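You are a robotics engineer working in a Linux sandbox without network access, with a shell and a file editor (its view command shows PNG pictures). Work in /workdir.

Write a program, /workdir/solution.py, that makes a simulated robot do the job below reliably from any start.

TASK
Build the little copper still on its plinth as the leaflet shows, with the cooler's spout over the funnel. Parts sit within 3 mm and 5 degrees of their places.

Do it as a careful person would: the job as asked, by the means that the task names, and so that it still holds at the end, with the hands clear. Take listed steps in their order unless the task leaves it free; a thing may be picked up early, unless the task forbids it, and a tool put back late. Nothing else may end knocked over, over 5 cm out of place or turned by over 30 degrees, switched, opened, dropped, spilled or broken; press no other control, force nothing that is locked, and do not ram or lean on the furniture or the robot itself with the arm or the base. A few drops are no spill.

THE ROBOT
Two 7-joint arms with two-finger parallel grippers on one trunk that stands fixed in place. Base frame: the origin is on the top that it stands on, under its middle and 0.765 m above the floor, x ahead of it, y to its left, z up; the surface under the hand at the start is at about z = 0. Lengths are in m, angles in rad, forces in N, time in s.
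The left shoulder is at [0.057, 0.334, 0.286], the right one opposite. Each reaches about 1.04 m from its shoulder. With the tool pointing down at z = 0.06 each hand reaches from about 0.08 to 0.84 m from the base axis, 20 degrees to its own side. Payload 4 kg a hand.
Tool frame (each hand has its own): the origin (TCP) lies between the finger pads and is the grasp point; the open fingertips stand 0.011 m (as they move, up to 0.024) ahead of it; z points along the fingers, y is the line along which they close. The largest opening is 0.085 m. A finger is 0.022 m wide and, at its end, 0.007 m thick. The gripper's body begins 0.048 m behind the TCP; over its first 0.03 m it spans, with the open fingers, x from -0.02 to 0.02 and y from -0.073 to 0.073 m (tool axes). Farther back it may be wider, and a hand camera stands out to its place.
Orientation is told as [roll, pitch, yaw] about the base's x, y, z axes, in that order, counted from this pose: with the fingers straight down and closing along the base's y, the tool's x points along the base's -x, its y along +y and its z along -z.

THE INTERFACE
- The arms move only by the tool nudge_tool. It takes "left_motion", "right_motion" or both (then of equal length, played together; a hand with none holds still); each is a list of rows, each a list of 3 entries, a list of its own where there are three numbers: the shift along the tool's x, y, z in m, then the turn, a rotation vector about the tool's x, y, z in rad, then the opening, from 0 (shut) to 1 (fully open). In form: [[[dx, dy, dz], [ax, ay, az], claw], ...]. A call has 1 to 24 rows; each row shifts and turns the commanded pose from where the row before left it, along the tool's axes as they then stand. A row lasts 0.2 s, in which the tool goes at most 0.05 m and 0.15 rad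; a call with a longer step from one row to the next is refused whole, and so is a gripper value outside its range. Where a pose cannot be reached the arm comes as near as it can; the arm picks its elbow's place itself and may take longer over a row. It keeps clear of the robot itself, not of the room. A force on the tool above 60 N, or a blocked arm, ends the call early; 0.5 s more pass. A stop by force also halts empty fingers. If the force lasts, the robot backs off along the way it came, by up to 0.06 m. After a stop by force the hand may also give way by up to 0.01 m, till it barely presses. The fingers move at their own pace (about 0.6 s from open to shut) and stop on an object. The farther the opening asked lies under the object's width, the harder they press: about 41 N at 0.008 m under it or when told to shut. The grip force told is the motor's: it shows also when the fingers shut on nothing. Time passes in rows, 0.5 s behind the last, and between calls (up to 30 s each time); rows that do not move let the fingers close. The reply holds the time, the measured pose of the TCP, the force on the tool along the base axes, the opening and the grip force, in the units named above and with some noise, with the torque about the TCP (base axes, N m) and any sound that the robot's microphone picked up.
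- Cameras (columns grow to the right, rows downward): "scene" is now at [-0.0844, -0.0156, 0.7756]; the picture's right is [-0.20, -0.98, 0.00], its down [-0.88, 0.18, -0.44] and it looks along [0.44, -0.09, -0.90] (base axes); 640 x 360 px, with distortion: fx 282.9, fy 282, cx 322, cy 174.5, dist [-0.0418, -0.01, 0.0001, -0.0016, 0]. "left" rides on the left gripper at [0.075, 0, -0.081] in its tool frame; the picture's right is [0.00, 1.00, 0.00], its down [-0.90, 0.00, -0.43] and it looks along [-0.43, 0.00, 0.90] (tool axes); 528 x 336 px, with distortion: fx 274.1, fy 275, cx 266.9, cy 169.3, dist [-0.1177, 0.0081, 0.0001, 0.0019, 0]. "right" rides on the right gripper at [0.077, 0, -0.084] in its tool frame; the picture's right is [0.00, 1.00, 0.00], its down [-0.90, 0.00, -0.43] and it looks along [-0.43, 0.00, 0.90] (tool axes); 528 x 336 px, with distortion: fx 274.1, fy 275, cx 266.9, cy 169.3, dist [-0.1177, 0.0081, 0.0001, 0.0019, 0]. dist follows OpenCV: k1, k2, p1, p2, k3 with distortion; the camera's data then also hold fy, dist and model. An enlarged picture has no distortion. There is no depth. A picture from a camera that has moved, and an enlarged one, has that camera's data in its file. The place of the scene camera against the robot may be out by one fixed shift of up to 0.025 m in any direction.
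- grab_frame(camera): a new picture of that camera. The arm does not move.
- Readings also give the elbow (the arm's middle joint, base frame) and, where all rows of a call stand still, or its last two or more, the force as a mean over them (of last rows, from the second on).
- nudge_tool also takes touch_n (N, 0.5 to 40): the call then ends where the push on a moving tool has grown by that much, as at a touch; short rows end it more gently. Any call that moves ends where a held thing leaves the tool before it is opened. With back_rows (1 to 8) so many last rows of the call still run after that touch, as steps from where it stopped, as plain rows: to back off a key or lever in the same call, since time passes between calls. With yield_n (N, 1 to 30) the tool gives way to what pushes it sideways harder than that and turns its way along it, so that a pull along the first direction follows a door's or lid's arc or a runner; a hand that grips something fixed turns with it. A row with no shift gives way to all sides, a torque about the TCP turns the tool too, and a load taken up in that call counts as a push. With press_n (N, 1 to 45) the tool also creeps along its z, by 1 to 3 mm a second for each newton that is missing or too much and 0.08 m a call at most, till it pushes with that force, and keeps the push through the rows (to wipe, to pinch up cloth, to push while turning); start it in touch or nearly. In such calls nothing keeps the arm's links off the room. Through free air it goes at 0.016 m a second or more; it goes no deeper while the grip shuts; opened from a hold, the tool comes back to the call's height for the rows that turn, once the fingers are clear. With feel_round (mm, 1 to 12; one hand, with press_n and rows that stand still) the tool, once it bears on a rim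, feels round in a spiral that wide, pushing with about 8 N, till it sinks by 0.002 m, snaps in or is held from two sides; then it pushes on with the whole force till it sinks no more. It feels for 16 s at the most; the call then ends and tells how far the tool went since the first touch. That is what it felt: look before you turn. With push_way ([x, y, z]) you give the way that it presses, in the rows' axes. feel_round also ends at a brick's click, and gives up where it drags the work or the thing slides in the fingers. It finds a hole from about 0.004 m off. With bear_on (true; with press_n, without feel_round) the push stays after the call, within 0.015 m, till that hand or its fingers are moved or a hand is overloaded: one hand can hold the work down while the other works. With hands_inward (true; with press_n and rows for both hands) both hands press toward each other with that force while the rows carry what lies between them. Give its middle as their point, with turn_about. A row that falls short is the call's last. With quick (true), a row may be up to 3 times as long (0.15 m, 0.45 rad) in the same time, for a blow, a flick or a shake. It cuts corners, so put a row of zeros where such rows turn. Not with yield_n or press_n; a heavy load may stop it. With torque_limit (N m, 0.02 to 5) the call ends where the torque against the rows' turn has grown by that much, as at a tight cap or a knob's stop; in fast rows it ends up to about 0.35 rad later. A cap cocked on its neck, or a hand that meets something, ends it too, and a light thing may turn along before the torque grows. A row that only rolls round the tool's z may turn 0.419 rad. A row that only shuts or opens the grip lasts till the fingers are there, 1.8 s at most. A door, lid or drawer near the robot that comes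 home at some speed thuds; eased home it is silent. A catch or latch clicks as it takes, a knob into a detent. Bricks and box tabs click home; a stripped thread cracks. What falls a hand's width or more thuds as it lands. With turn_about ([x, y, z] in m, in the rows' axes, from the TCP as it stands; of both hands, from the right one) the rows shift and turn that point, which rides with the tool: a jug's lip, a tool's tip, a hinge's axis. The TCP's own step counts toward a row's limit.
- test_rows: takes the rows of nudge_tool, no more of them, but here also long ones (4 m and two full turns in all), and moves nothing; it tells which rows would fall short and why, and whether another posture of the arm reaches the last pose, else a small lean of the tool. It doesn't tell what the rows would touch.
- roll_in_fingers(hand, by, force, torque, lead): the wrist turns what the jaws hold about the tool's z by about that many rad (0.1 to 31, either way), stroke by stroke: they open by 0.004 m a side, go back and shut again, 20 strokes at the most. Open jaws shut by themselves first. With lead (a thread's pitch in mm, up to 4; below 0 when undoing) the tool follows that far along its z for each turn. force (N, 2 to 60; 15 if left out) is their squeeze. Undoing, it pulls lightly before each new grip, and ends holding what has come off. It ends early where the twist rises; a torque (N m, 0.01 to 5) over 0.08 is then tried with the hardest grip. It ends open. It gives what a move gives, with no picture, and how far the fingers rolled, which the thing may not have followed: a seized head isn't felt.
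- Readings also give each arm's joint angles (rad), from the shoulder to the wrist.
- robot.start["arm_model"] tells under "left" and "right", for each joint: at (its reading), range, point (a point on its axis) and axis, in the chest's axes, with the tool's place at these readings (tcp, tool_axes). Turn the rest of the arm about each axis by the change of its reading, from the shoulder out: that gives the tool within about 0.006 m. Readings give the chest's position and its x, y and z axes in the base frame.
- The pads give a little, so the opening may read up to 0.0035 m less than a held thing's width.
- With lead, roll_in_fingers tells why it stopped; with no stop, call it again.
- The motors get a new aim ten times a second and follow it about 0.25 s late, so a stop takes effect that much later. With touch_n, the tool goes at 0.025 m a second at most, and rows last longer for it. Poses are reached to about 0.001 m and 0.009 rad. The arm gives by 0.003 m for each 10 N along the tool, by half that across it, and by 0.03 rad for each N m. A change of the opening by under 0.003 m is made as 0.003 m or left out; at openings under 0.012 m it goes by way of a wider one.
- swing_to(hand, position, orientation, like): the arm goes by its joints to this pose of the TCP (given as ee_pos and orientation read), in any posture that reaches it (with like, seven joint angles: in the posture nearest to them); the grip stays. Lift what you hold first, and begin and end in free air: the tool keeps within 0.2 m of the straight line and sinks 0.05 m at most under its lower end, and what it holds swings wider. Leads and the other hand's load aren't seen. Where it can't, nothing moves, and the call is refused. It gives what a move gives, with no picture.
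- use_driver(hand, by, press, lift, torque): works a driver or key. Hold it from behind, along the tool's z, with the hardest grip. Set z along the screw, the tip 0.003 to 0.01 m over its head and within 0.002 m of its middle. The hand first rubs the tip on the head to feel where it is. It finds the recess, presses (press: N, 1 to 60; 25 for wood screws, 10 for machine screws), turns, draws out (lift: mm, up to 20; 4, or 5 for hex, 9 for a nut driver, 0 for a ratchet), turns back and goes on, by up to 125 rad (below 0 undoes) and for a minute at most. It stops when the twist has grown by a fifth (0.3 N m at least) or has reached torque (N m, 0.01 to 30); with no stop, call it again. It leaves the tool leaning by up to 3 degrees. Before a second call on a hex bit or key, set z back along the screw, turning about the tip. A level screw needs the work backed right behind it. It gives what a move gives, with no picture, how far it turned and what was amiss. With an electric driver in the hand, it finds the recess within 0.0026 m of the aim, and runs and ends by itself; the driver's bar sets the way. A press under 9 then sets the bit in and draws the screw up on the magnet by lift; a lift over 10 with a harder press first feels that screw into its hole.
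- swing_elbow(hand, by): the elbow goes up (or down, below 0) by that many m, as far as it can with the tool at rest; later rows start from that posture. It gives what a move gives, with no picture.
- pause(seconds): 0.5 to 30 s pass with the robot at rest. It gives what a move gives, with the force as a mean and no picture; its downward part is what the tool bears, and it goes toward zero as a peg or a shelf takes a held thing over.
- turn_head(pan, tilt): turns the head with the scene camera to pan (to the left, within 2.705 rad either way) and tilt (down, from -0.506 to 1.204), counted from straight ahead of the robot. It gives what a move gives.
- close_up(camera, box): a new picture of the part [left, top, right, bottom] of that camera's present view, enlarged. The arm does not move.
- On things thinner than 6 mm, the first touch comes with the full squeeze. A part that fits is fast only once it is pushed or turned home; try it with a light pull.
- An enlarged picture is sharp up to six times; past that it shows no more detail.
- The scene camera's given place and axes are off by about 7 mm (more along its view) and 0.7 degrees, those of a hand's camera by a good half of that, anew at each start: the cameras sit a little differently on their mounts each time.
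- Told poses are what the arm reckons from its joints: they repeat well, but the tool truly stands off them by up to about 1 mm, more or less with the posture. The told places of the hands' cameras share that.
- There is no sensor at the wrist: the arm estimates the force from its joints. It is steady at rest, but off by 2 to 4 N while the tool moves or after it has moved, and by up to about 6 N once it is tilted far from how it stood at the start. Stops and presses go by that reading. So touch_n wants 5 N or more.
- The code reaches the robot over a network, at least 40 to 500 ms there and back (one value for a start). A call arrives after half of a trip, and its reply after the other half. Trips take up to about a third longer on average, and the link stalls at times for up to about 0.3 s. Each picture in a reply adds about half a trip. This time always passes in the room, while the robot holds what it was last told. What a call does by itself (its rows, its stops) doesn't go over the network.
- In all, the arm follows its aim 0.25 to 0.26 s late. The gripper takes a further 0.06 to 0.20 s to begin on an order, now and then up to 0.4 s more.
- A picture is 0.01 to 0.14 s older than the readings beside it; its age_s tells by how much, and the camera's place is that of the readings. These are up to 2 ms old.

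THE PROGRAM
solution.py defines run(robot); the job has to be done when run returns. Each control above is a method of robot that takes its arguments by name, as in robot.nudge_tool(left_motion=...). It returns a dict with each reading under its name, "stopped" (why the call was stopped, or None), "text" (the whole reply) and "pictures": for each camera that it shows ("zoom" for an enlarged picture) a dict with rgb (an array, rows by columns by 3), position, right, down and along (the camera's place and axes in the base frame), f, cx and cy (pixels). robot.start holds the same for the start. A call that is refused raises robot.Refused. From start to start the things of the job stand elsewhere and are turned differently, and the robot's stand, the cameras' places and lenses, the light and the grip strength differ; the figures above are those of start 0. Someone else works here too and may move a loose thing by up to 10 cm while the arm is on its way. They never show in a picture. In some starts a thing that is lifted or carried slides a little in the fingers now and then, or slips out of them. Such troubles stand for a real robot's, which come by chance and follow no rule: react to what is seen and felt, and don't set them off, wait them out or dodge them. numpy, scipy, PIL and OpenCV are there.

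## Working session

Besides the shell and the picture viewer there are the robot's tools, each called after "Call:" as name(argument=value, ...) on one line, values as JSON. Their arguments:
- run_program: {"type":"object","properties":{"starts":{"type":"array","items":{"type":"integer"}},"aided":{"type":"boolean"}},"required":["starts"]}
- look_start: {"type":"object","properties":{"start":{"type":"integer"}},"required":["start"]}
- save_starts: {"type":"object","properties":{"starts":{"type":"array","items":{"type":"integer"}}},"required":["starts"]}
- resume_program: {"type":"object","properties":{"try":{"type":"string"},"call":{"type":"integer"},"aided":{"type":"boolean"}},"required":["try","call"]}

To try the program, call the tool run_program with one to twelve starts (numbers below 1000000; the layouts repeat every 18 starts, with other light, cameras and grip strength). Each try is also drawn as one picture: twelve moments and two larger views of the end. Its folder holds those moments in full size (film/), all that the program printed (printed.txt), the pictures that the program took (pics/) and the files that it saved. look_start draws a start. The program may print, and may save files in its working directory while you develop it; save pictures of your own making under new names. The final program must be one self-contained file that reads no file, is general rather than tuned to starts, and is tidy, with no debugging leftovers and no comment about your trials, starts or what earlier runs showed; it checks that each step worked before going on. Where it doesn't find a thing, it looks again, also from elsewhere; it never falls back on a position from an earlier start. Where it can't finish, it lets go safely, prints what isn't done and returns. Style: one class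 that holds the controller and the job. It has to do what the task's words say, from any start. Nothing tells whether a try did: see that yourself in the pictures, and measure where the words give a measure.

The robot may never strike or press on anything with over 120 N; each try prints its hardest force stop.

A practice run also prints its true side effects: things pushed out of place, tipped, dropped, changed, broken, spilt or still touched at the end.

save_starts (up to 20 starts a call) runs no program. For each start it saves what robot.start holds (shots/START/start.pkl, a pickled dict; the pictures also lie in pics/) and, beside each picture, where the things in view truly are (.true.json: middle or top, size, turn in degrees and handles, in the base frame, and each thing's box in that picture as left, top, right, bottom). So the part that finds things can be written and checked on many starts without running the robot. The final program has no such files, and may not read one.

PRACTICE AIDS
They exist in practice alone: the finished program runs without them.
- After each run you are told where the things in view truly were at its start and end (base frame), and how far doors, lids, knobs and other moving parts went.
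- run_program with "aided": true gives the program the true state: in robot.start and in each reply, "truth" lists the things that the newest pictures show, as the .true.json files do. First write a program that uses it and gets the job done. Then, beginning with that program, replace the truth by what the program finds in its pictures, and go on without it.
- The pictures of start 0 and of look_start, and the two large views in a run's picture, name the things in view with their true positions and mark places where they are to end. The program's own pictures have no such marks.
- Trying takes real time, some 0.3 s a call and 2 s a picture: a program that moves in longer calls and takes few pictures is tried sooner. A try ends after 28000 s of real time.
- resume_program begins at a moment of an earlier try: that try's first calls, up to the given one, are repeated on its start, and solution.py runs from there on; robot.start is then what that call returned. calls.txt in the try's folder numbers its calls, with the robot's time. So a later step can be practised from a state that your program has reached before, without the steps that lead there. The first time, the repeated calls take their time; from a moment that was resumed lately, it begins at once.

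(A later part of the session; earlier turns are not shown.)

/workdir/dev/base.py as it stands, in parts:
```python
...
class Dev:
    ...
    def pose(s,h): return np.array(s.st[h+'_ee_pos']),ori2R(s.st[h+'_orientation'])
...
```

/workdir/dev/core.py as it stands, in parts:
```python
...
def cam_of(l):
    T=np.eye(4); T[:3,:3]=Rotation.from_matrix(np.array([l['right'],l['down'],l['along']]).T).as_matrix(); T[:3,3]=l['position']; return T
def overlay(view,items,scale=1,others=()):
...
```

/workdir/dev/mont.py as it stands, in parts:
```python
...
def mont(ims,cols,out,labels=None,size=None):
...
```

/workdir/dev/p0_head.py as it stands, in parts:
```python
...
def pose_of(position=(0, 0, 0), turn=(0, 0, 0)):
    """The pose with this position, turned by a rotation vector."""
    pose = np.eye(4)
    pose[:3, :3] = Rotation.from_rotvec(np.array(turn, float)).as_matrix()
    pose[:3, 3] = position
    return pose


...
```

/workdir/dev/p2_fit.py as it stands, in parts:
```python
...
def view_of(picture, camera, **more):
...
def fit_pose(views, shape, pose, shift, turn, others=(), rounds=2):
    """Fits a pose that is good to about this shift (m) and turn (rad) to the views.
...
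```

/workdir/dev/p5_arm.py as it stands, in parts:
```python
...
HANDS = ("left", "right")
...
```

```bash
cd /workdir && cat dev/p5_arm.py dev/e4.py dev/core.py dev/mont.py
```

```text
# ---------------------------------------------------------- arms and hands

HANDS = ("left", "right")
SIDE = {"left": 1.0, "right": -1.0}
SHOULDER = np.array([0.06, 0.33, 0.286])
UPPER_ARM, FOREARM, WRIST_TO_TCP = 0.421, 0.314, 0.3095
SWIVEL = 32 * DEG
FINGERS_DOWN = np.diag([-1.0, 1.0, -1.0])
MAX_OPENING = 0.085
ROW_SHIFT, ROW_TURN, CALL_ROWS = 0.04, 0.14, 24


def tool_pose(position, roll=0.0, pitch=0.0, yaw=0.0):
    pose = pose_of(position)
    pose[:3, :3] = Rotation.from_euler("xyz", [roll, pitch, yaw]).as_matrix() @ FINGERS_DOWN
    return pose


def for_hand(hand, poses):
    """Mirrors tool poses of the left hand to this hand, or back."""
    mirror = np.diag([1, SIDE[hand], 1, 1])
    return mirror @ poses @ mirror


def joint_angles(hand, poses):
    """The joint angles for stacked tool poses, with the elbow up and a little out."""
    def signed(a, b, axis):
        return np.arctan2(np.sum(np.cross(a, b) * axis, axis=1), np.sum(a * b, axis=1))

    poses = for_hand(hand, poses)
    tool = poses[:, :3, 2]
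    wrist = poses[:, :3, 3] - WRIST_TO_TCP * tool - SHOULDER
    span, way = np.linalg.norm(wrist, axis=1, keepdims=True), unit(wrist)
    ahead = np.clip((span ** 2 + UPPER_ARM ** 2 - FOREARM ** 2) / (2 * span * UPPER_ARM), -0.9999, 0.9999)
    over = unit(UP - way * way[:, 2:])
    upper = ahead * way + np.sqrt(1 - ahead ** 2) * (np.cos(SWIVEL) * over + np.sin(SWIVEL) * np.cross(over, way))
    fore = unit(wrist - UPPER_ARM * upper)
    axis2, axis4, axis6 = unit(np.cross(UP, upper)), unit(np.cross(upper, fore)), unit(np.cross(fore, tool))
    return np.c_[-np.arctan2(upper[:, 1], upper[:, 0]), angle_between(UP, upper), signed(axis2, axis4, upper),
                 angle_between(upper, fore), signed(axis4, axis6, fore), angle_between(fore, tool),
                 signed(axis6, -poses[:, :3, 1], tool)]


def joint_room(hand, poses):
    """How far (rad) stacked tool poses keep from joint limits and from stretched joints."""
    q = joint_angles(hand, poses)
    return np.min([2.8 - np.abs(q[:, 0]), 2 * (q[:, 1] - 0.15), 2.8 - np.abs(q[:, 2]), 4 * (2.49 - q[:, 3]), q[:, 3] - 0.5,
                   2.5 - np.abs(q[:, 4]), 2 * (q[:, 5] - 0.2), 1.9 - q[:, 5], 2.8 - np.abs(q[:, 6])], axis=0)


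def tip_ahead(opening):
    """How far the fingertips stand ahead of the TCP; they swing on links."""
    return np.sqrt(0.057 ** 2 - (opening / 2 - 0.005) ** 2) - 0.0325


def hand_shape(opening, known={}):
    """The gripper with its camera and wrist in the tool's frame, and the room that each skin point needs."""
    key = round(opening / (0.5 * MM))
    if key not in known:
        y, tip = key / 4, tip_ahead(key * 0.5 * MM) / MM
        knuckle = -62 - 25 * (y / 42.5) ** 1.3
        finger = [((-7.5, y, tip - 4), (7.5, y + 7, tip), 4), ((-11, y, tip - 38), (11, y + 7, tip - 3), 4),
                  ((-7, y + 7, tip - 38), (7, y + 13.5, tip - 7), 6), ((-15, y, tip - 50), (15, y + 16, tip - 38), 8),
                  ((-15, y + 8, tip - 62), (15, y + 34, tip - 44), 10), ((-14, 30, knuckle - 7), (14, max(66, y + 31), tip - 62), 16)]
        other = [((a[0], -b[1], a[2]), (b[0], -a[1], b[2]), step) for a, b, step in finger]
        body = [((-20, -41, -98), (20, 41, -48), 14), ((-55, -13, -118), (-32, 13, -82), 14),
                ((65, -15, -115), (99, 15, -86), 12), ((35, -54, -168), (80, 54, -140), 25)]
        blocks = [block(a, b, step, shows_edges=False) for a, b, step in finger + other + body]
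        wrist = np.array([[0.04 * np.cos(a), 0.04 * np.sin(a), z] for z in np.arange(-0.1, -0.34, -0.02)
                          for a in np.arange(12) * np.pi / 6])
        skin = np.vstack([b.skin for b in blocks] + [wrist])
        room = np.interp(skin[:, 2] / MM, [-150, tip - 45, tip - 20], [12 * MM, 5 * MM, 1.5 * MM])
        fingers = [shape_of(*blocks[:6]), shape_of(*blocks[6:12])]
        known[key] = Record(skin=skin, room=room, fingers=fingers)
    return known[key]


def straight(start, end, step=ROW_SHIFT):
    """Poses on the straight way from one pose to another, without the first."""
    shift, turn = end[:3, 3] - start[:3, 3], turn_between(start, end)
    count = int(max(np.linalg.norm(shift) / step, np.linalg.norm(turn) / ROW_TURN)) + 1
    return np.array([twisted(start, np.r_[shift, turn] * k / count, start[:3, 3]) for k in range(1, count + 1)])


def sweep(hand, start, end):
    """Poses from start to end with the wrist going round the shoulder, and the
    tool spinning the way that its last joint allows."""
    axis = np.cross(start[:3, 2], end[:3, 2])
    lean = unit(axis) * angle_between(start[:3, 2], end[:3, 2])
    spin = turn_between(pose_of(turn=lean) @ start, end) @ end[:3, 2]
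    shoulder = SHOULDER * [1, SIDE[hand], 0]
    wrists = [(p[:3, 3] - WRIST_TO_TCP * p[:3, 2] - shoulder) @ [1, 1j, 0] for p in (start, end)]
    ways = []
    for total in (spin, spin - np.copysign(2 * np.pi, spin)):
        count = 1 + int(max(1.3 * np.linalg.norm(end[:3, 3] - start[:3, 3]) / ROW_SHIFT,
                            np.hypot(np.linalg.norm(lean), total) / (0.95 * ROW_TURN)))
        share = np.linspace(0, 1, count + 1)
        poses = np.array([pose_of(turn=lean * s) @ start @ spun(total * s) for s in share])
        wrist = np.interp(share, [0, 1], np.abs(wrists)) * np.exp(1j * np.interp(share, [0, 1], np.angle(wrists)))
        poses[:, :3, 3] = np.c_[wrist.real, wrist.imag, share] + shoulder + WRIST_TO_TCP * poses[:, :3, 2]
        poses[:, 2, 3] = np.interp(share, [0, 1], [start[2, 3], end[2, 3]])
        ways.append((np.abs(np.diff(joint_angles(hand, poses)[:, 6])).max() > np.pi, poses[1:]))
    return min(ways, key=lambda way: way[0])[1]


def rows_along(start, path, claw):
    """The rows of nudge_tool that lead through a path of poses."""
    rows = []
    for pose in path:
        step = np.linalg.inv(start) @ pose
        rows.append([step[:3, 3].tolist(), Rotation.from_matrix(step[:3, :3]).as_rotvec().tolist(), claw])
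        start = pose
    return rows

import pickle,time
np.set_printoptions(precision=4,suppress=True,linewidth=170)
SURVEY=[(0.36,0.40,20),(0.36,0.16,0),(0.23,0.12,0),(0.28,0.30,90),(0.23,0.16,180),(0.25,0.44,180),(0.44,0.28,180)]
HOME=tool_pose((0.33,0.42,0.34),yaw=90*DEG)
class G:
    def __init__(s,robot): s.robot=robot; s.reading=robot.start; s.log=[]
    def tool(s,h): return tool_pose(s.reading[h+'_ee_pos'],*s.reading[h+'_orientation'])
    def follow(s,h,path,still=2):
        rows=rows_along(s.tool(h),[q for a,b in zip([s.tool(h),*path],path) for q in straight(a,b)],1.0)+[[[0,0,0],[0,0,0],1.0]]*still
        for i in range(0,len(rows),24):
            s.reading=s.robot.nudge_tool(**{h+'_motion':rows[i:i+24]})
            if s.reading['stopped']: print(s.reading['stopped'])
        e=s.tool(h); print(h,len(rows),s.reading['time'],'err',(e[:3,3]-path[-1][:3,3])*1000,turn_between(path[-1],e),'dq',np.array(s.reading[h+'_joint angles'])-joint_angles(h,e[None])[0],'room %.2f'%joint_room(h,path).min())
    def go(s,h,T): s.follow(h,sweep(h,s.tool(h),T))
    def shot(s,h,box,tag):
        r=s.robot.close_up(camera=h,box=box); z=r['pictures']['zoom']; z.update(tag=tag,hand=h,truth=r.get('truth'),tool=s.tool(h),width=s.reading[h+'_width']); s.log.append(z); return z
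def run(robot):
    s=G(robot); t0=time.time()
    pl=[t for t in robot.start['truth'] if 'plinth' in t['name']][0]
    mount={}
    for h in HANDS:
        l=robot.start['pictures'][h]; T=np.eye(4); T[:3,:3]=Rotation.from_matrix(np.array([l['right'],l['down'],l['along']]).T).as_matrix(); T[:3,3]=l['position']
        mount[h]=np.linalg.inv(s.tool(h))@T
    for h in HANDS:
        H=for_hand(h,HOME); s.go(h,H)
        s.reading=robot.swing_to(hand=h,position=H[:3,3].tolist(),orientation=[0,0,SIDE[h]*np.pi/2],like=joint_angles(h,H[None])[0].tolist())
        print('swing',s.reading['time'],np.array(s.reading[h+'_joint angles'])-joint_angles(h,H[None])[0])
    for h in HANDS:
        s.go(h,for_hand(h,tool_pose((0.27,0.05,0.30),yaw=10*DEG)))
        s.shot(h,[0,0,528,336],'first')
        c=np.array(pl['centre'])
        for yaw,pitch,dist in ((0,0,.26),(60,18,.23),(115,-15,.27),(180,0,.22),(235,15,.28)):
            T=for_hand(h,tool_pose((0,0,0),pitch=pitch*DEG,yaw=(yaw-30)*DEG)); cam=T@mount[h]
            T=shifted(T,c-to_world(cam,unit(np.array([0,-.2,1]))*dist))
            s.go(h,T); s.shot(h,[89,5,439,228],'cal')
        for x,y,yaw in SURVEY[::-1]:
            s.go(h,for_hand(h,tool_pose((x,y,0.28),yaw=yaw*DEG)))
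            s.shot(h,[0,10,300,201],'survey'); s.shot(h,[228,10,528,201],'survey')
        s.go(h,for_hand(h,HOME))
    if pl['centre'][1]==0.018:
      h='left'; T=s.tool(h)
      for d in ((0.03,0,0),(0.0303,0,0),(0.0303,0.0005,0),(0.0303,0.0005,-0.0004),(0.0303,0.0005,-0.02)):
        s.follow(h,shifted(T,d)[None],0)
        for k in range(3):
            s.reading=robot.nudge_tool(left_motion=[[[0,0,0],[0,0,0],1.0]]) if k<2 else robot.pause(seconds=2); print('   ',(s.tool(h)[:3,3]-T[:3,3]-d)*1000)
    pickle.dump(dict(log=s.log,mount=mount,lens={h:{k:v for k,v in robot.start['pictures'][h].items() if k!='rgb'} for h in HANDS}),open('log.pkl','wb')); print('real',time.time()-t0)
import glob,os
_d=os.path.dirname(os.path.abspath(__file__))
exec(''.join(open(f).read() for f in sorted(glob.glob(_d+'/p[0-9]_*.py'))))
np.set_printoptions(precision=4,suppress=True,linewidth=170)
def cam_of(l):
    T=np.eye(4); T[:3,:3]=Rotation.from_matrix(np.array([l['right'],l['down'],l['along']]).T).as_matrix(); T[:3,3]=l['position']; return T
def overlay(view,items,scale=1,others=()):
    im=cv2.resize(np.ascontiguousarray(view.rgb[:,:,::-1]),None,fx=scale,fy=scale,interpolation=cv2.INTER_CUBIC)
    for shape,pose in items:
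        ev=gather_evidence([view],shape,pose,others,0.0012)
        if ev is None: continue
        w=nearest_edges(ev,np.zeros(len(ev.scale)),0.0003)[1]
        for (u,v),k in zip(project(view,ev.points)[0],w):
            cv2.circle(im,(int(((u+.5)*scale-.5)*16),int(((v+.5)*scale-.5)*16)),16,(0,255,0) if k>.4 else (255,0,255),-1,cv2.LINE_AA,4)
    return im
import sys,pickle,cv2,numpy as np
def mont(ims,cols,out,labels=None,size=None):
    H=max(i.shape[0] for i in ims); W=max(i.shape[1] for i in ims)
    rows=(len(ims)+cols-1)//cols
    M=np.zeros((rows*H,cols*W,3),np.uint8)
    for k,i in enumerate(ims):
        y,x=(k//cols)*H,(k%cols)*W
        M[y:y+i.shape[0],x:x+i.shape[1]]=i
        if labels: cv2.putText(M,str(labels[k]),(x+4,y+16),0,0.5,(0,255,255),1,cv2.LINE_AA)
    if size: M=cv2.resize(M,None,fx=size,fy=size,interpolation=cv2.INTER_AREA)
    cv2.imwrite(out,M)
if __name__=='__main__':
    L=pickle.load(open(sys.argv[1],'rb')); idx=eval(sys.argv[2]); cols=int(sys.argv[3])
    mont([L[i]['rgb'][:,:,::-1] for i in idx],cols,sys.argv[4] if len(sys.argv)>4 else '/tmp/a.png',[f"{i} {L[i]['tag']}" for i in idx])
```

```bash
cd /workdir && cat runs/007_start0/printed.txt | tail -60; cat > /tmp/v.py <<'E'
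import sys; sys.path.insert(0,'dev')
from core import *; from mont import mont; import pickle
D=pickle.load(open('runs/007_start0/log.pkl','rb')); L=D['log']
for h in HANDS:
    idx=[i for i,l in enumerate(L) if l['hand']==h]
    mont([L[i]['rgb'][:,:,::-1] for i in idx],4,f'/tmp/{h}.png',[f"{i} {L[i]['tag']}" for i in idx],size=0.9)
print(D['mount'],D['lens'])
for t in L[0]['truth']: print(t)
E
python3 /tmp/v.py
```

```text
left 14 3.5 err [-0.6 -0.2  0.8] [0.002  0.     0.0032] dq [ 0.5593 -0.4242  1.0765 -0.0208 -0.3863 -0.0805  0.5829] room 0.32
swing 7.0 [ 0.0981  0.0236  0.1058 -0.0262  0.0355 -0.0017  0.0017]
right 14 10.8 err [-0.2 -0.2 -0.2] [ 0.003   0.002  -0.0002] dq [ 1.2863 -0.4104  1.7395 -0.0061 -0.3439 -0.0805  0.5111] room 0.42
swing 16.0 [ 0.0871  0.0206  0.1008 -0.0252  0.0325 -0.0047  0.0107]
left 15 19.9 err [-1.6  0.7  0.4] [-0.0031 -0.0056 -0.0055] dq [ 0.0589  0.0363  0.0503 -0.0269  0.0351  0.0056 -0.0095] room 0.42
left 8 23.0 err [-0.4924  0.2007 -0.4851] [0.0042 0.0033 0.0056] dq [-0.0722  0.2102 -0.2625 -0.0276  0.237   0.1594 -0.2161] room 0.54
left 11 26.8 err [ 0.609  -0.275   0.5805] [-0.0022 -0.0038 -0.0024] dq [-0.0929  0.1662 -0.2426 -0.026   0.2537  0.0811 -0.233 ] room 0.71
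left 11 30.5 err [ 0.1743 -0.2137  0.2039] [ 0.002  -0.0021 -0.002 ] dq [ 0.1134 -0.0465  0.2132 -0.0191 -0.1001 -0.0593  0.11  ] room 0.48
left 11 34.2 err [-0.5329  0.2021  0.3205] [-0.0007  0.0027  0.004 ] dq [ 0.3936 -0.1721  0.6165 -0.0133 -0.3786 -0.1448  0.4092] room 0.53
left 10 37.8 err [ 0.8932  0.1372 -0.1348] [-0.0051  0.0018 -0.0048] dq [ 0.6233 -0.2092  0.9355 -0.0067 -0.3804 -0.24    0.4172] room 0.39
left 14 42.1 err [-2.   0.7  0.6] [0.005  0.     0.0056] dq [ 0.8589 -0.2362  1.2534 -0.0026 -0.4294 -0.1071  0.4777] room 0.54
left 11 46.5 err [0.6 0.2 0. ] [-0.002   0.004  -0.0036] dq [ 2.0559 -0.5857  2.4375  0.0049 -0.2841 -0.0874  0.494 ] room 0.46
left 12 51.0 err [ 0.2 -0.1 -0.2] [-0.     -0.002  -0.0016] dq [ 1.0418 -0.5238  1.5588 -0.0152 -0.4232 -0.0895  0.6809] room 0.48
left 14 56.1 err [-0.4  0.2  0.1] [0.002  0.     0.0022] dq [ 1.8038 -0.5755  2.2348  0.0004 -0.3269 -0.09    0.5594] room 0.48
left 14 61.1 err [ 0.5 -0.2  0.5] [-0.     0.005  0.002] dq [ 1.1789 -0.426   1.6114 -0.0084 -0.388  -0.0959  0.5695] room 0.46
left 7 64.6 err [-0.1  0.2  0.4] [-0.002 -0.005  0.002] dq [ 0.9629 -0.2875  1.3525 -0.0035 -0.4099 -0.1073  0.4956] room 0.47
left 10 68.8 err [0.7 0.  0.4] [ 0.0038 -0.0018 -0.0041] dq [ 1.4492 -0.358   1.864   0.0052 -0.4092 -0.105   0.5416] room 0.31
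left 12 73.4 err [-0.2 -0.3  0.1] [-0.003   0.002   0.0012] dq [ 1.726  -0.4233  2.149   0.0044 -0.3215 -0.0814  0.4776] room 0.42
right 15 77.4 err [-0.  -0.5 -0.1] [-0.0039  0.0007 -0.0005] dq [ 0.0534  0.047   0.0342 -0.0263  0.0448  0.0076 -0.0187] room 0.42
right 8 80.5 err [-0.3937  0.4647  0.0894] [ 0.0071  0.0018 -0.0016] dq [-0.0909  0.2102 -0.2968 -0.0294  0.2555  0.1675 -0.2196] room 0.55
right 11 84.2 err [0.8736 0.2306 0.4249] [-0.0034  0.0018  0.0008] dq [-0.1022  0.1662 -0.2618 -0.0232  0.2676  0.0835 -0.2333] room 0.73
right 11 87.9 err [-0.7196 -0.3871  0.3035] [ 0.0004 -0.0068 -0.0037] dq [ 0.0946 -0.0361  0.1855 -0.0177 -0.0912 -0.0521  0.0922] room 0.44
right 11 91.7 err [ 1.164  -0.178  -0.4243] [-0.0015  0.0026  0.004 ] dq [ 0.353  -0.1524  0.5662 -0.0134 -0.3684 -0.1401  0.376 ] room 0.50
right 10 95.3 err [-0.8889 -0.0945  0.5006] [ 0.0051 -0.0004  0.    ] dq [ 0.5843 -0.1868  0.905  -0.0058 -0.4061 -0.2366  0.4109] room 0.40
right 15 99.8 err [0.5 0.  0.2] [-0.002   0.003   0.0004] dq [ 0.86   -0.2331  1.2565 -0.0027 -0.4339 -0.1038  0.4788] room 0.53
right 11 104.2 err [ 0.4  0.5 -0.7] [-0.002  -0.      0.0016] dq [ 2.0748 -0.5923  2.4562  0.0057 -0.2838 -0.0871  0.4936] room 0.46
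right 12 108.7 err [-0.3 -0.7  1.1] [0.     0.     0.0016] dq [ 1.0576 -0.5258  1.5746 -0.0148 -0.4203 -0.0873  0.6806] room 0.48
right 14 113.8 err [-0.1  0.   0. ] [-0.003  -0.002  -0.0002] dq [ 1.8135 -0.5757  2.2391 -0.0003 -0.3249 -0.0889  0.5556] room 0.48
right 14 118.8 err [ 0.2  0.2 -0.3] [ 0.005 -0.    -0.002] dq [ 1.1986 -0.4294  1.631  -0.0078 -0.3914 -0.0988  0.572 ] room 0.46
right 7 122.3 err [ 0.4 -0.5 -0.2] [-0.003  0.003 -0.002] dq [ 0.9542 -0.2814  1.344  -0.0033 -0.4078 -0.1053  0.493 ] room 0.47
right 10 126.5 err [-0.1  0.4  0.3] [ 0.     -0.      0.0001] dq [ 1.454  -0.356   1.8701  0.0028 -0.4099 -0.1022  0.5438] room 0.31
right 12 131.0 err [ 0.8  0.7 -0.3] [-0.002   0.     -0.0002] dq [ 1.7273 -0.4235  2.15    0.0047 -0.3209 -0.0811  0.4774] room 0.42
left 1 132.2 err [-0.1 -0.3  0.5] [-0.     0.001 -0.   ] dq [ 1.5204 -0.3526  1.9567  0.0034 -0.3545 -0.0826  0.484 ] room 0.42
    [-0.6 -0.2  0.6]
    [-0.6 -0.2  0.6]
    [-0.6 -0.2  0.6]
left 1 138.4 err [ 0.5  0.7 -0.5] [0. 0. 0.] dq [ 1.5146 -0.3533  1.9519  0.0056 -0.358  -0.0847  0.4858] room 0.42
    [ 0.4  0.6 -0.4]
    [ 0.4  0.6 -0.5]
    [ 0.4  0.6 -0.5]
left 1 144.7 err [0.3 0.2 0.8] [0. 0. 0.] dq [ 1.5172 -0.3526  1.9549  0.0058 -0.355  -0.0846  0.4848] room 0.42
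    [0.3 0.1 0.7]
    [0.3 0.1 0.7]
    [0.3 0.2 0.7]
left 1 151.0 err [0.5 0.3 0. ] [0. 0. 0.] dq [ 1.5148 -0.3532  1.9519  0.006  -0.358  -0.085   0.4854] room 0.42
    [ 0.5  0.3 -0. ]
    [ 0.5  0.3 -0. ]
    [ 0.5  0.3 -0. ]
left 1 157.3 err [-0.5 -0.6 -0.4] [-0.    -0.     0.001] dq [ 1.4962 -0.3541  1.9291  0.0065 -0.374  -0.0895  0.5045] room 0.44
    [-0.5 -0.7 -0.4]
    [-0.5 -0.7 -0.4]
    [-0.5 -0.7 -0.4]
real 132.58341073989868
{'left': array([[-0.0007, -0.9037, -0.4281,  0.0758],
       [ 1.    , -0.0001, -0.0014, -0.0001],
       [ 0.0012, -0.4281,  0.9037, -0.0809],
       [ 0.    ,  0.    ,  0.    ,  1.    ]]), 'right': array([[-0.0004, -0.9029, -0.4299,  0.0774],
       [ 1.    , -0.0004, -0.0002, -0.0012],
       [-0.    , -0.4299,  0.9029, -0.084 ],
       [ 0.    ,  0.    ,  0.    ,  1.    ]])} {'left': {'position': array([0.3904, 0.2794, 0.3924]), 'right': array([ 0.0007,  1.    , -0.0012]), 'down': array([ 0.9029, -0.0001,  0.4299]), 'along': array([ 0.4299, -0.0014, -0.9029]), 'f': 274.1, 'cx': 266.9, 'cy': 169.3, 'fy': 275.0, 'dist': array([-0.1177,  0.0081,  0.0001,  0.0019,  0.    ]), 'model': 'radial', 'age_s': 0.034}, 'right': {'position': array([ 0.3586, -0.1484,  0.3531]), 'right': array([0.0024, 1.    , 0.    ]), 'down': array([ 0.9029, -0.0022,  0.4299]), 'along': array([ 0.4299, -0.001 , -0.9029]), 'f': 274.1, 'cx': 266.9, 'cy': 169.3, 'fy': 275.0, 'dist': array([-0.1177,  0.0081,  0.0001,  0.0019,  0.    ]), 'model': 'radial', 'age_s': 0.03}}
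{'name': 'copper still plinth', 'centre': [0.284, 0.018, 0.015], 'size': [0.26, 0.14, 0.029], 'yaw': -90.0, 'tilt': 0, 'foot_top_z': [0.0, 0.029]}
{'name': 'spirit lamp', 'centre': [0.205, 0.21, 0.019], 'size': [0.04, 0.04, 0.022], 'yaw': -91.0, 'tilt': 0, 'foot_top_z': [0.008, 0.03]}
{'name': 'wick holder', 'centre': [0.178, 0.275, 0.023], 'size': [0.024, 0.024, 0.029], 'yaw': -150.0, 'tilt': 0, 'foot_top_z': [0.008, 0.037]}
{'name': 'still stove', 'centre': [0.197, 0.354, 0.035], 'size': [0.058, 0.058, 0.053], 'yaw': -48.0, 'tilt': 0, 'foot_top_z': [0.008, 0.061]}
{'name': 'still boiler', 'centre': [0.428, 0.383, 0.046], 'size': [0.09, 0.09, 0.075], 'yaw': -51.0, 'tilt': 0, 'foot_top_z': [0.008, 0.083]}
{'name': 'still seal ring', 'centre': [0.298, 0.357, 0.013], 'size': [0.056, 0.056, 0.009], 'yaw': -91.0, 'tilt': 0, 'foot_top_z': [0.008, 0.017]}
{'name': 'still column', 'centre': [0.296, 0.223, 0.031], 'size': [0.054, 0.054, 0.046], 'yaw': 93.0, 'tilt': 0, 'foot_top_z': [0.008, 0.054]}
{'name': 'lavender basket', 'centre': [0.369, 0.21, 0.034], 'size': [0.045, 0.045, 0.051], 'yaw': 48.0, 'tilt': 0, 'foot_top_z': [0.008, 0.059]}
{'name': 'still head', 'centre': [0.353, -0.252, 0.038], 'size': [0.058, 0.058, 0.059], 'yaw': -97.0, 'tilt': 0, 'foot_top_z': [0.008, 0.067]}
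{'name': 'lavender water flask', 'centre': [0.167, -0.247, 0.033], 'size': [0.036, 0.036, 0.05], 'yaw': 78.0, 'tilt': 0, 'foot_top_z': [0.008, 0.058]}
{'name': 'tiny enamel funnel', 'centre': [0.306, -0.161, 0.015], 'size': [0.032, 0.032, 0.029], 'yaw': 137.0, 'tilt': 0, 'foot_top_z': [0.0, 0.029]}
{'name': 'cooler pedestal', 'centre': [0.194, -0.347, 0.048], 'size': [0.052, 0.052, 0.08], 'yaw': -91.0, 'tilt': 0, 'foot_top_z': [0.008, 0.088]}
{'name': 'little cooler tub', 'centre': [0.314, -0.354, 0.042], 'size': [0.058, 0.09, 0.067], 'yaw': -76.0, 'tilt': 0, 'foot_top_z': [0.008, 0.075]}
{'name': 'cooling coil', 'centre': [0.254, -0.258, 0.045], 'size': [0.05, 0.05, 0.074], 'yaw': 172.0, 'tilt': 0, 'foot_top_z': [0.008, 0.082]}
{'name': 'swan neck pipe', 'centre': [0.414, -0.279, 0.051], 'size': [0.157, 0.017, 0.086], 'yaw': -91.0, 'tilt': 0, 'foot_top_z': [0.008, 0.094]}
{'name': 'still thermometer', 'centre': [0.46, 0.282, 0.012], 'size': [0.026, 0.026, 0.023], 'yaw': -93.0, 'tilt': 0, 'foot_top_z': [0.0, 0.023]}
```

View /tmp/left.png

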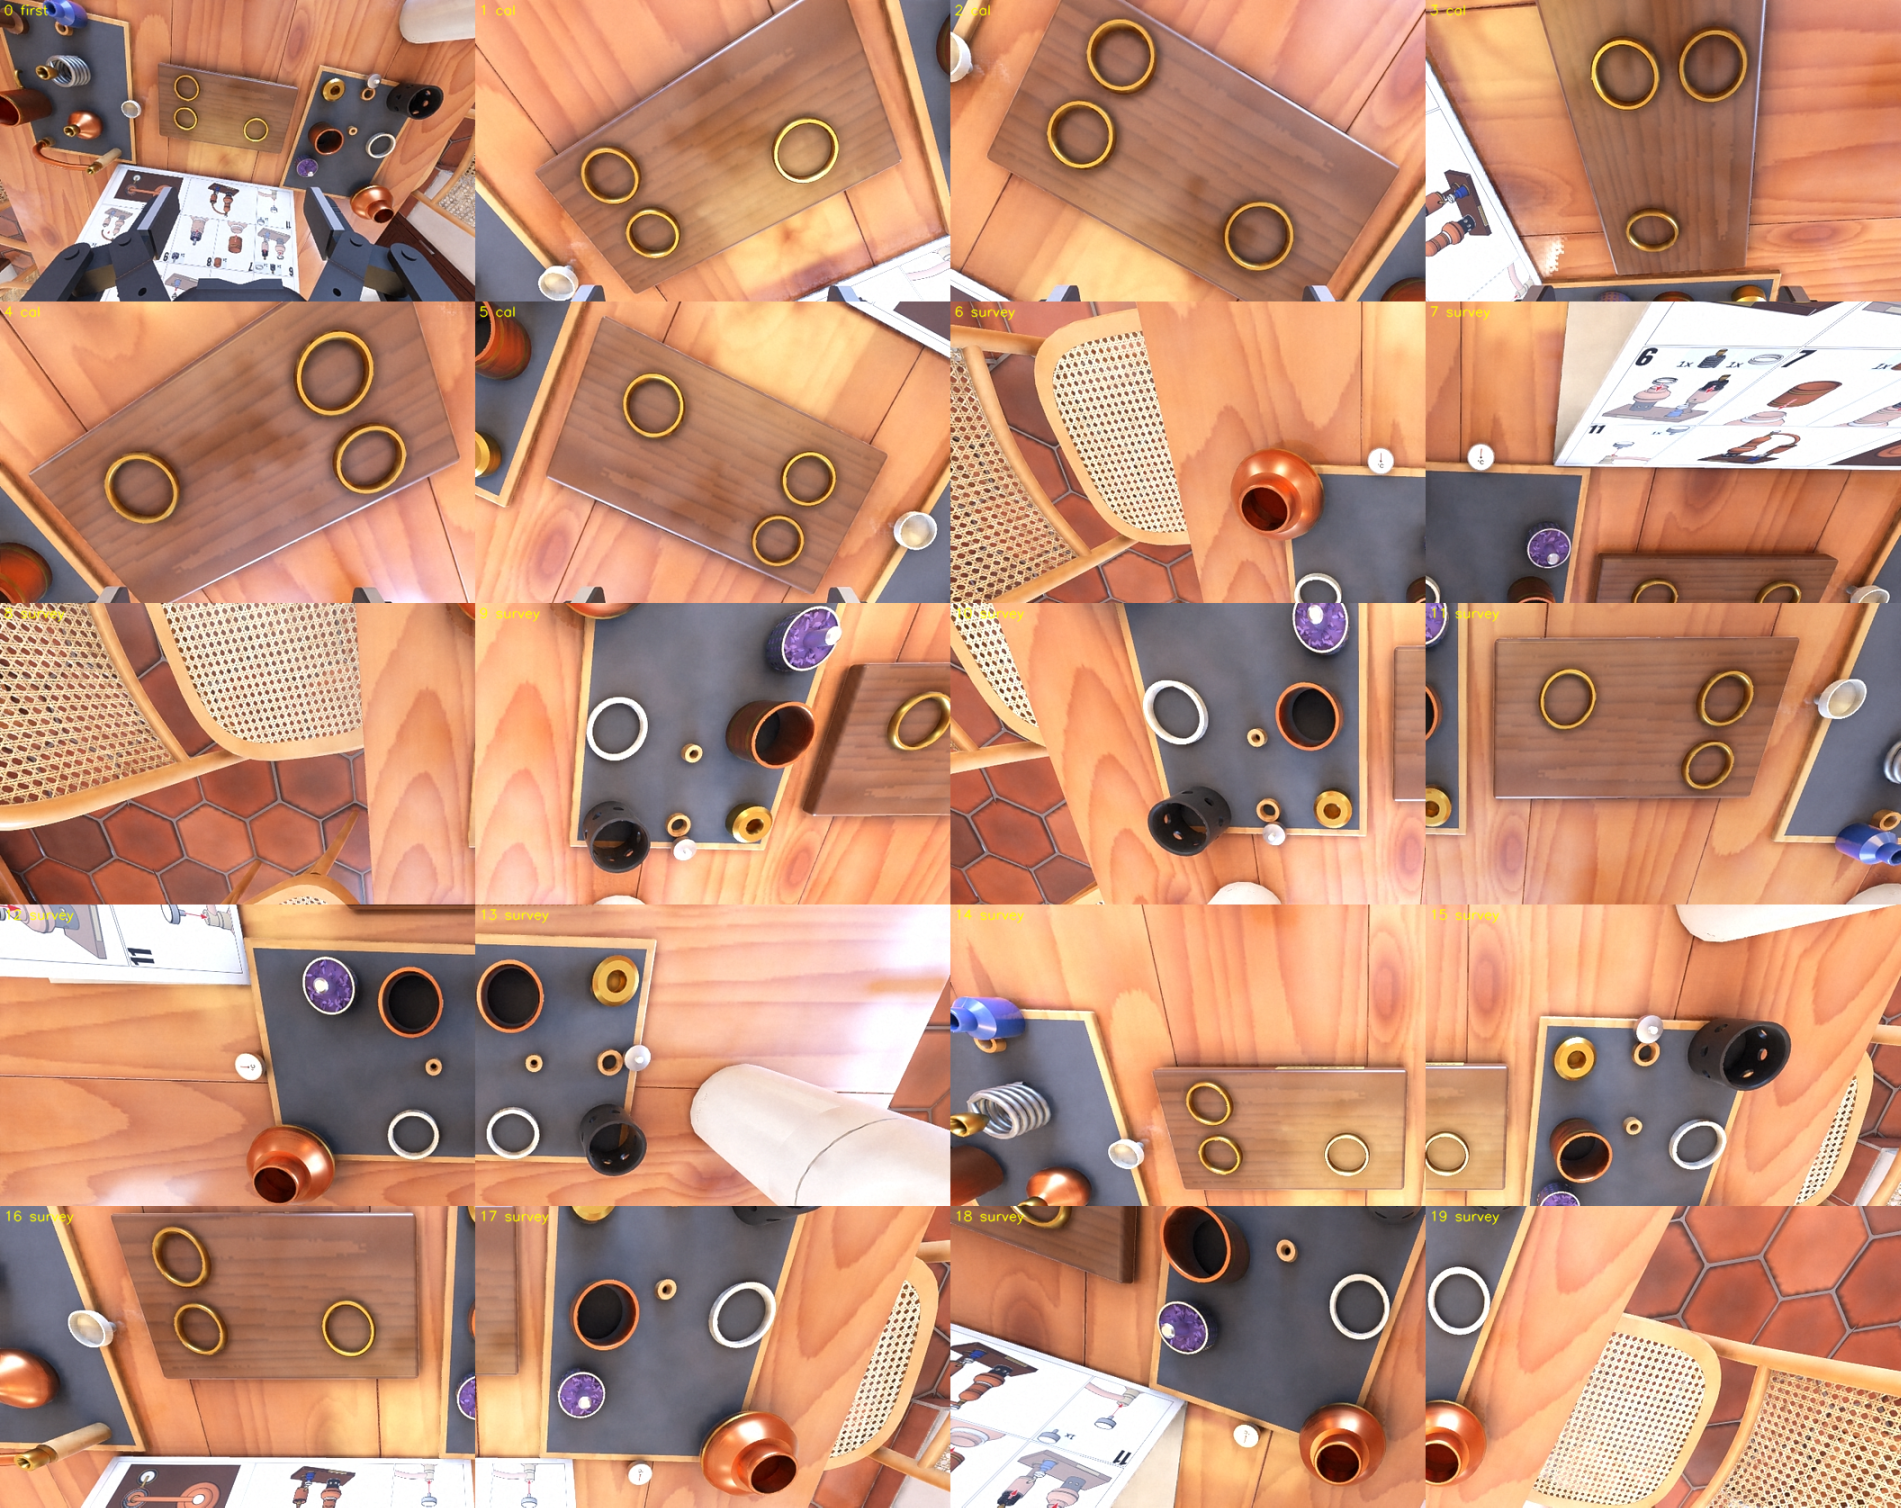

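View /tmp/right.png

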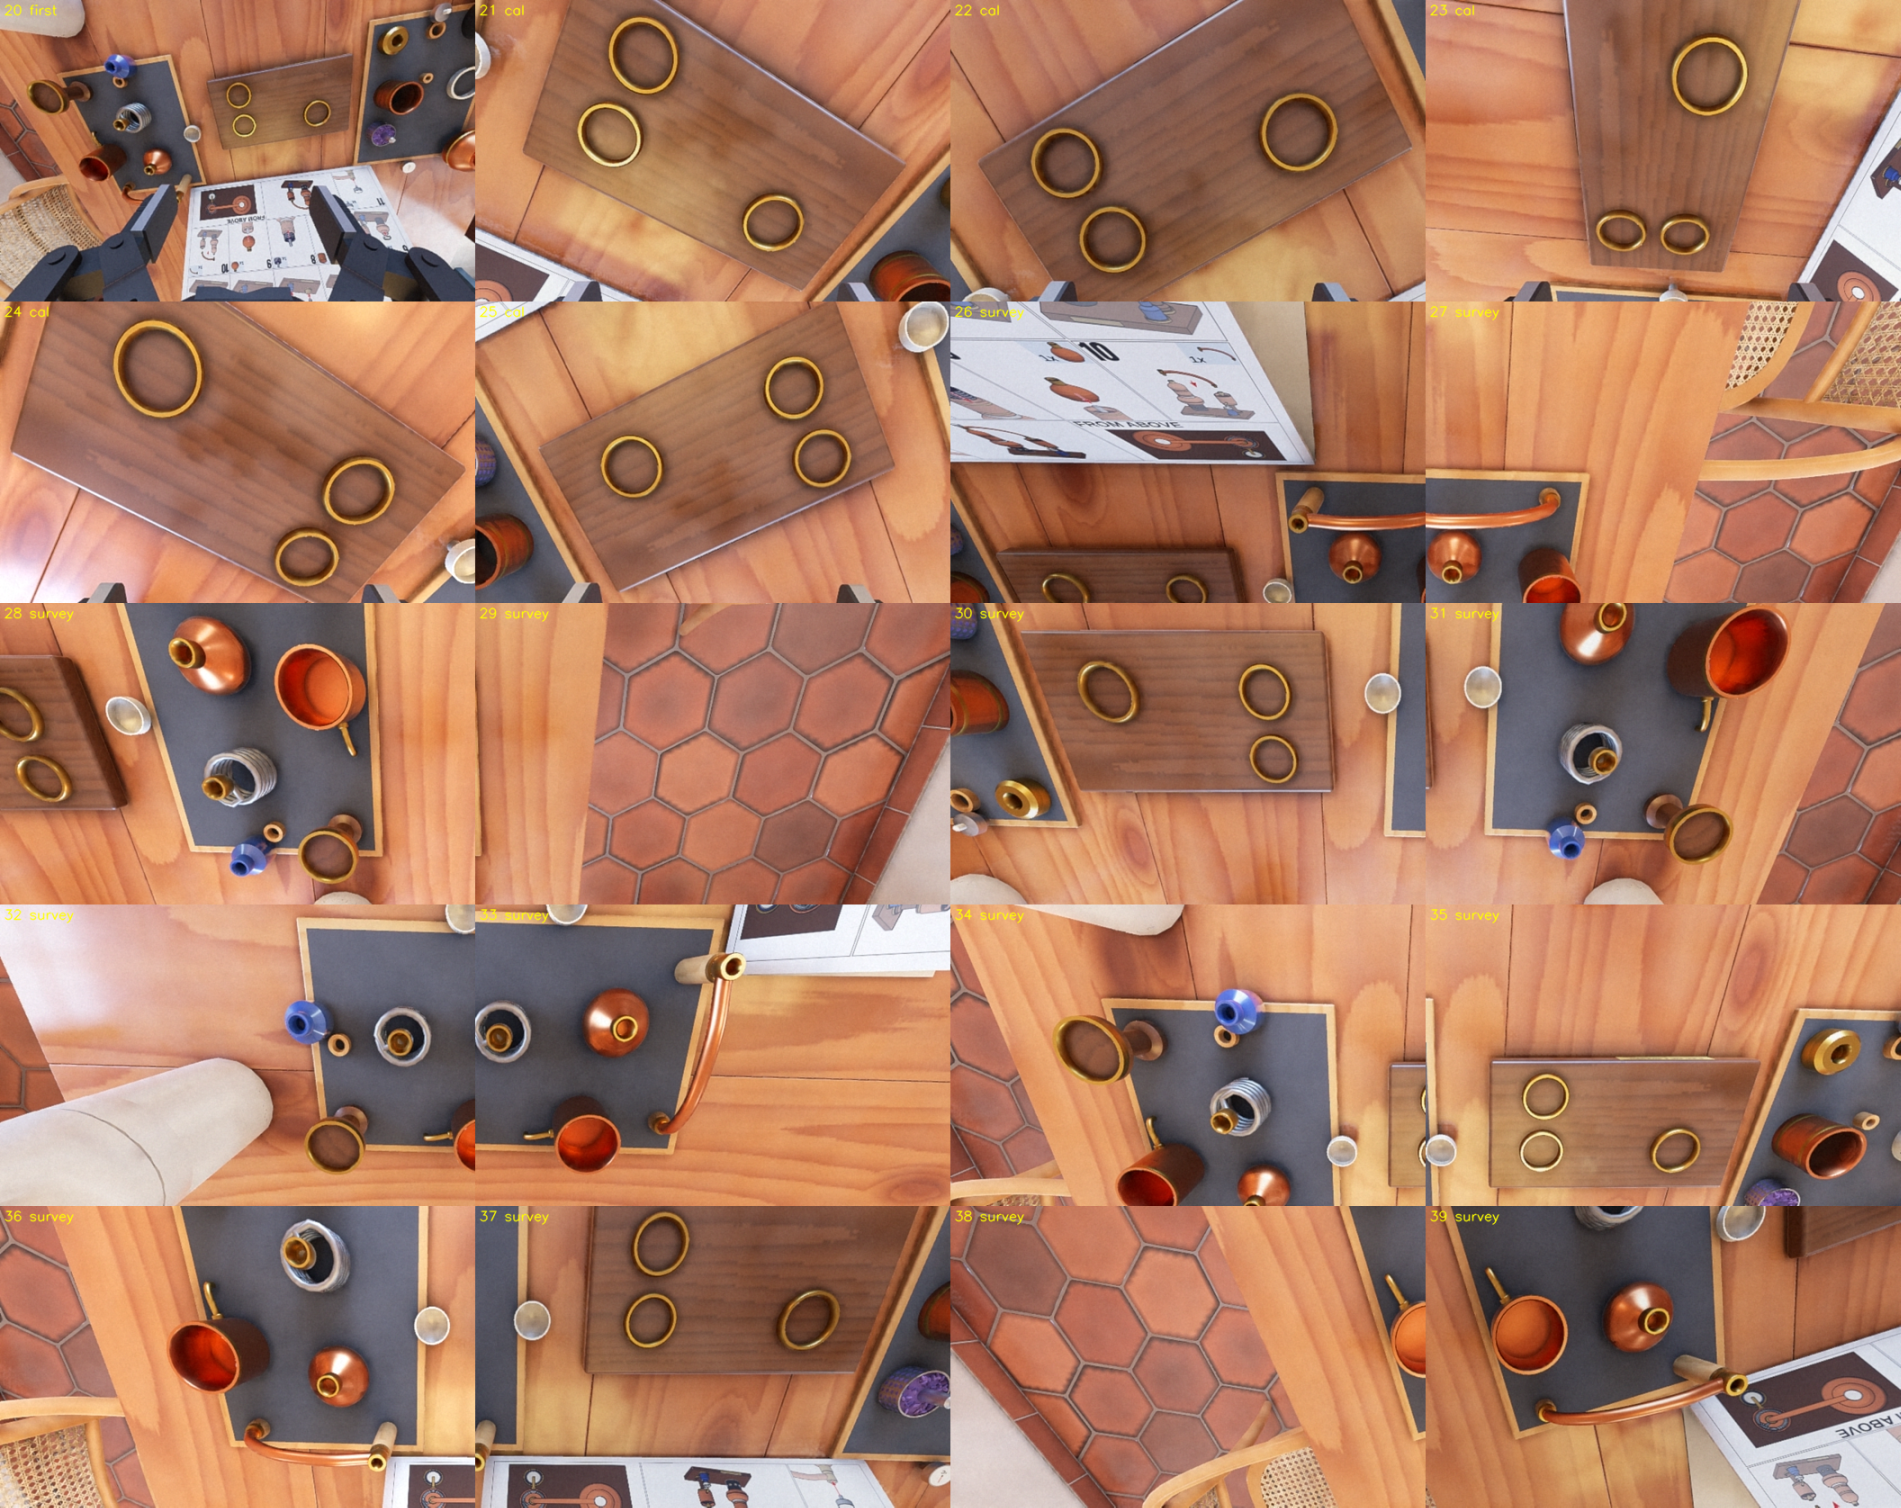

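```bash
cd /workdir && cat > /tmp/v.py <<'E'
import sys; sys.path.insert(0,'dev')
import time; t0=time.time()
from core import *; from mont import mont; import pickle
print('load',time.time()-t0)
D=pickle.load(open('runs/007_start0/log.pkl','rb')); L=D['log']
for l in L[:3]:
    print(np.linalg.inv(l['tool']@D['mount'][l['hand']])@cam_of(l), l['f'],l['cx'],l['cy'])
ims=[]
for i in (1,4,21,24):
    l=L[i]; v=view_of(l,cam_of(l))
    P=pose_of((0.284,0.018,0),(0,0,-np.pi/2))
    r=fit_pose([v],SHAPES['plinth'],P,0.004,0.01,rounds=3)
    print(r.support,r.pose[:3,3])
    ims.append(overlay(v,[(SHAPES['plinth'],r.pose)],2))
mont(ims,2,'/tmp/a.png')
E
python3 /tmp/v.py
```

```text
load 1.1622083187103271
[[ 1.     -0.0007  0.0014  0.    ]
 [ 0.0007  1.      0.0014 -0.0003]
 [-0.0014 -0.0014  1.      0.0007]
 [ 0.      0.      0.      1.    ]] 212.0 270.2 169.1
[[ 1.     -0.0005 -0.0013 -0.0002]
 [ 0.0005  1.      0.001   0.0003]
 [ 0.0013 -0.001   1.      0.0003]
 [ 0.      0.      0.      1.    ]] 369.8 270.8 249.5
[[ 1.     -0.0022  0.0021  0.0001]
 [ 0.0022  1.      0.0012 -0.0002]
 [-0.0021 -0.0012  1.      0.0007]
 [ 0.      0.      0.      1.    ]] 369.8 270.8 249.5
0.5606023032681011 [ 0.2928  0.0091 -0.0079]
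0.6262858985538938 [ 0.2803  0.0177 -0.0118]
0.5875993149521104 [ 0.2871  0.0126 -0.0033]
0.5880199220173636 [ 0.2871  0.0123 -0.0031]
```

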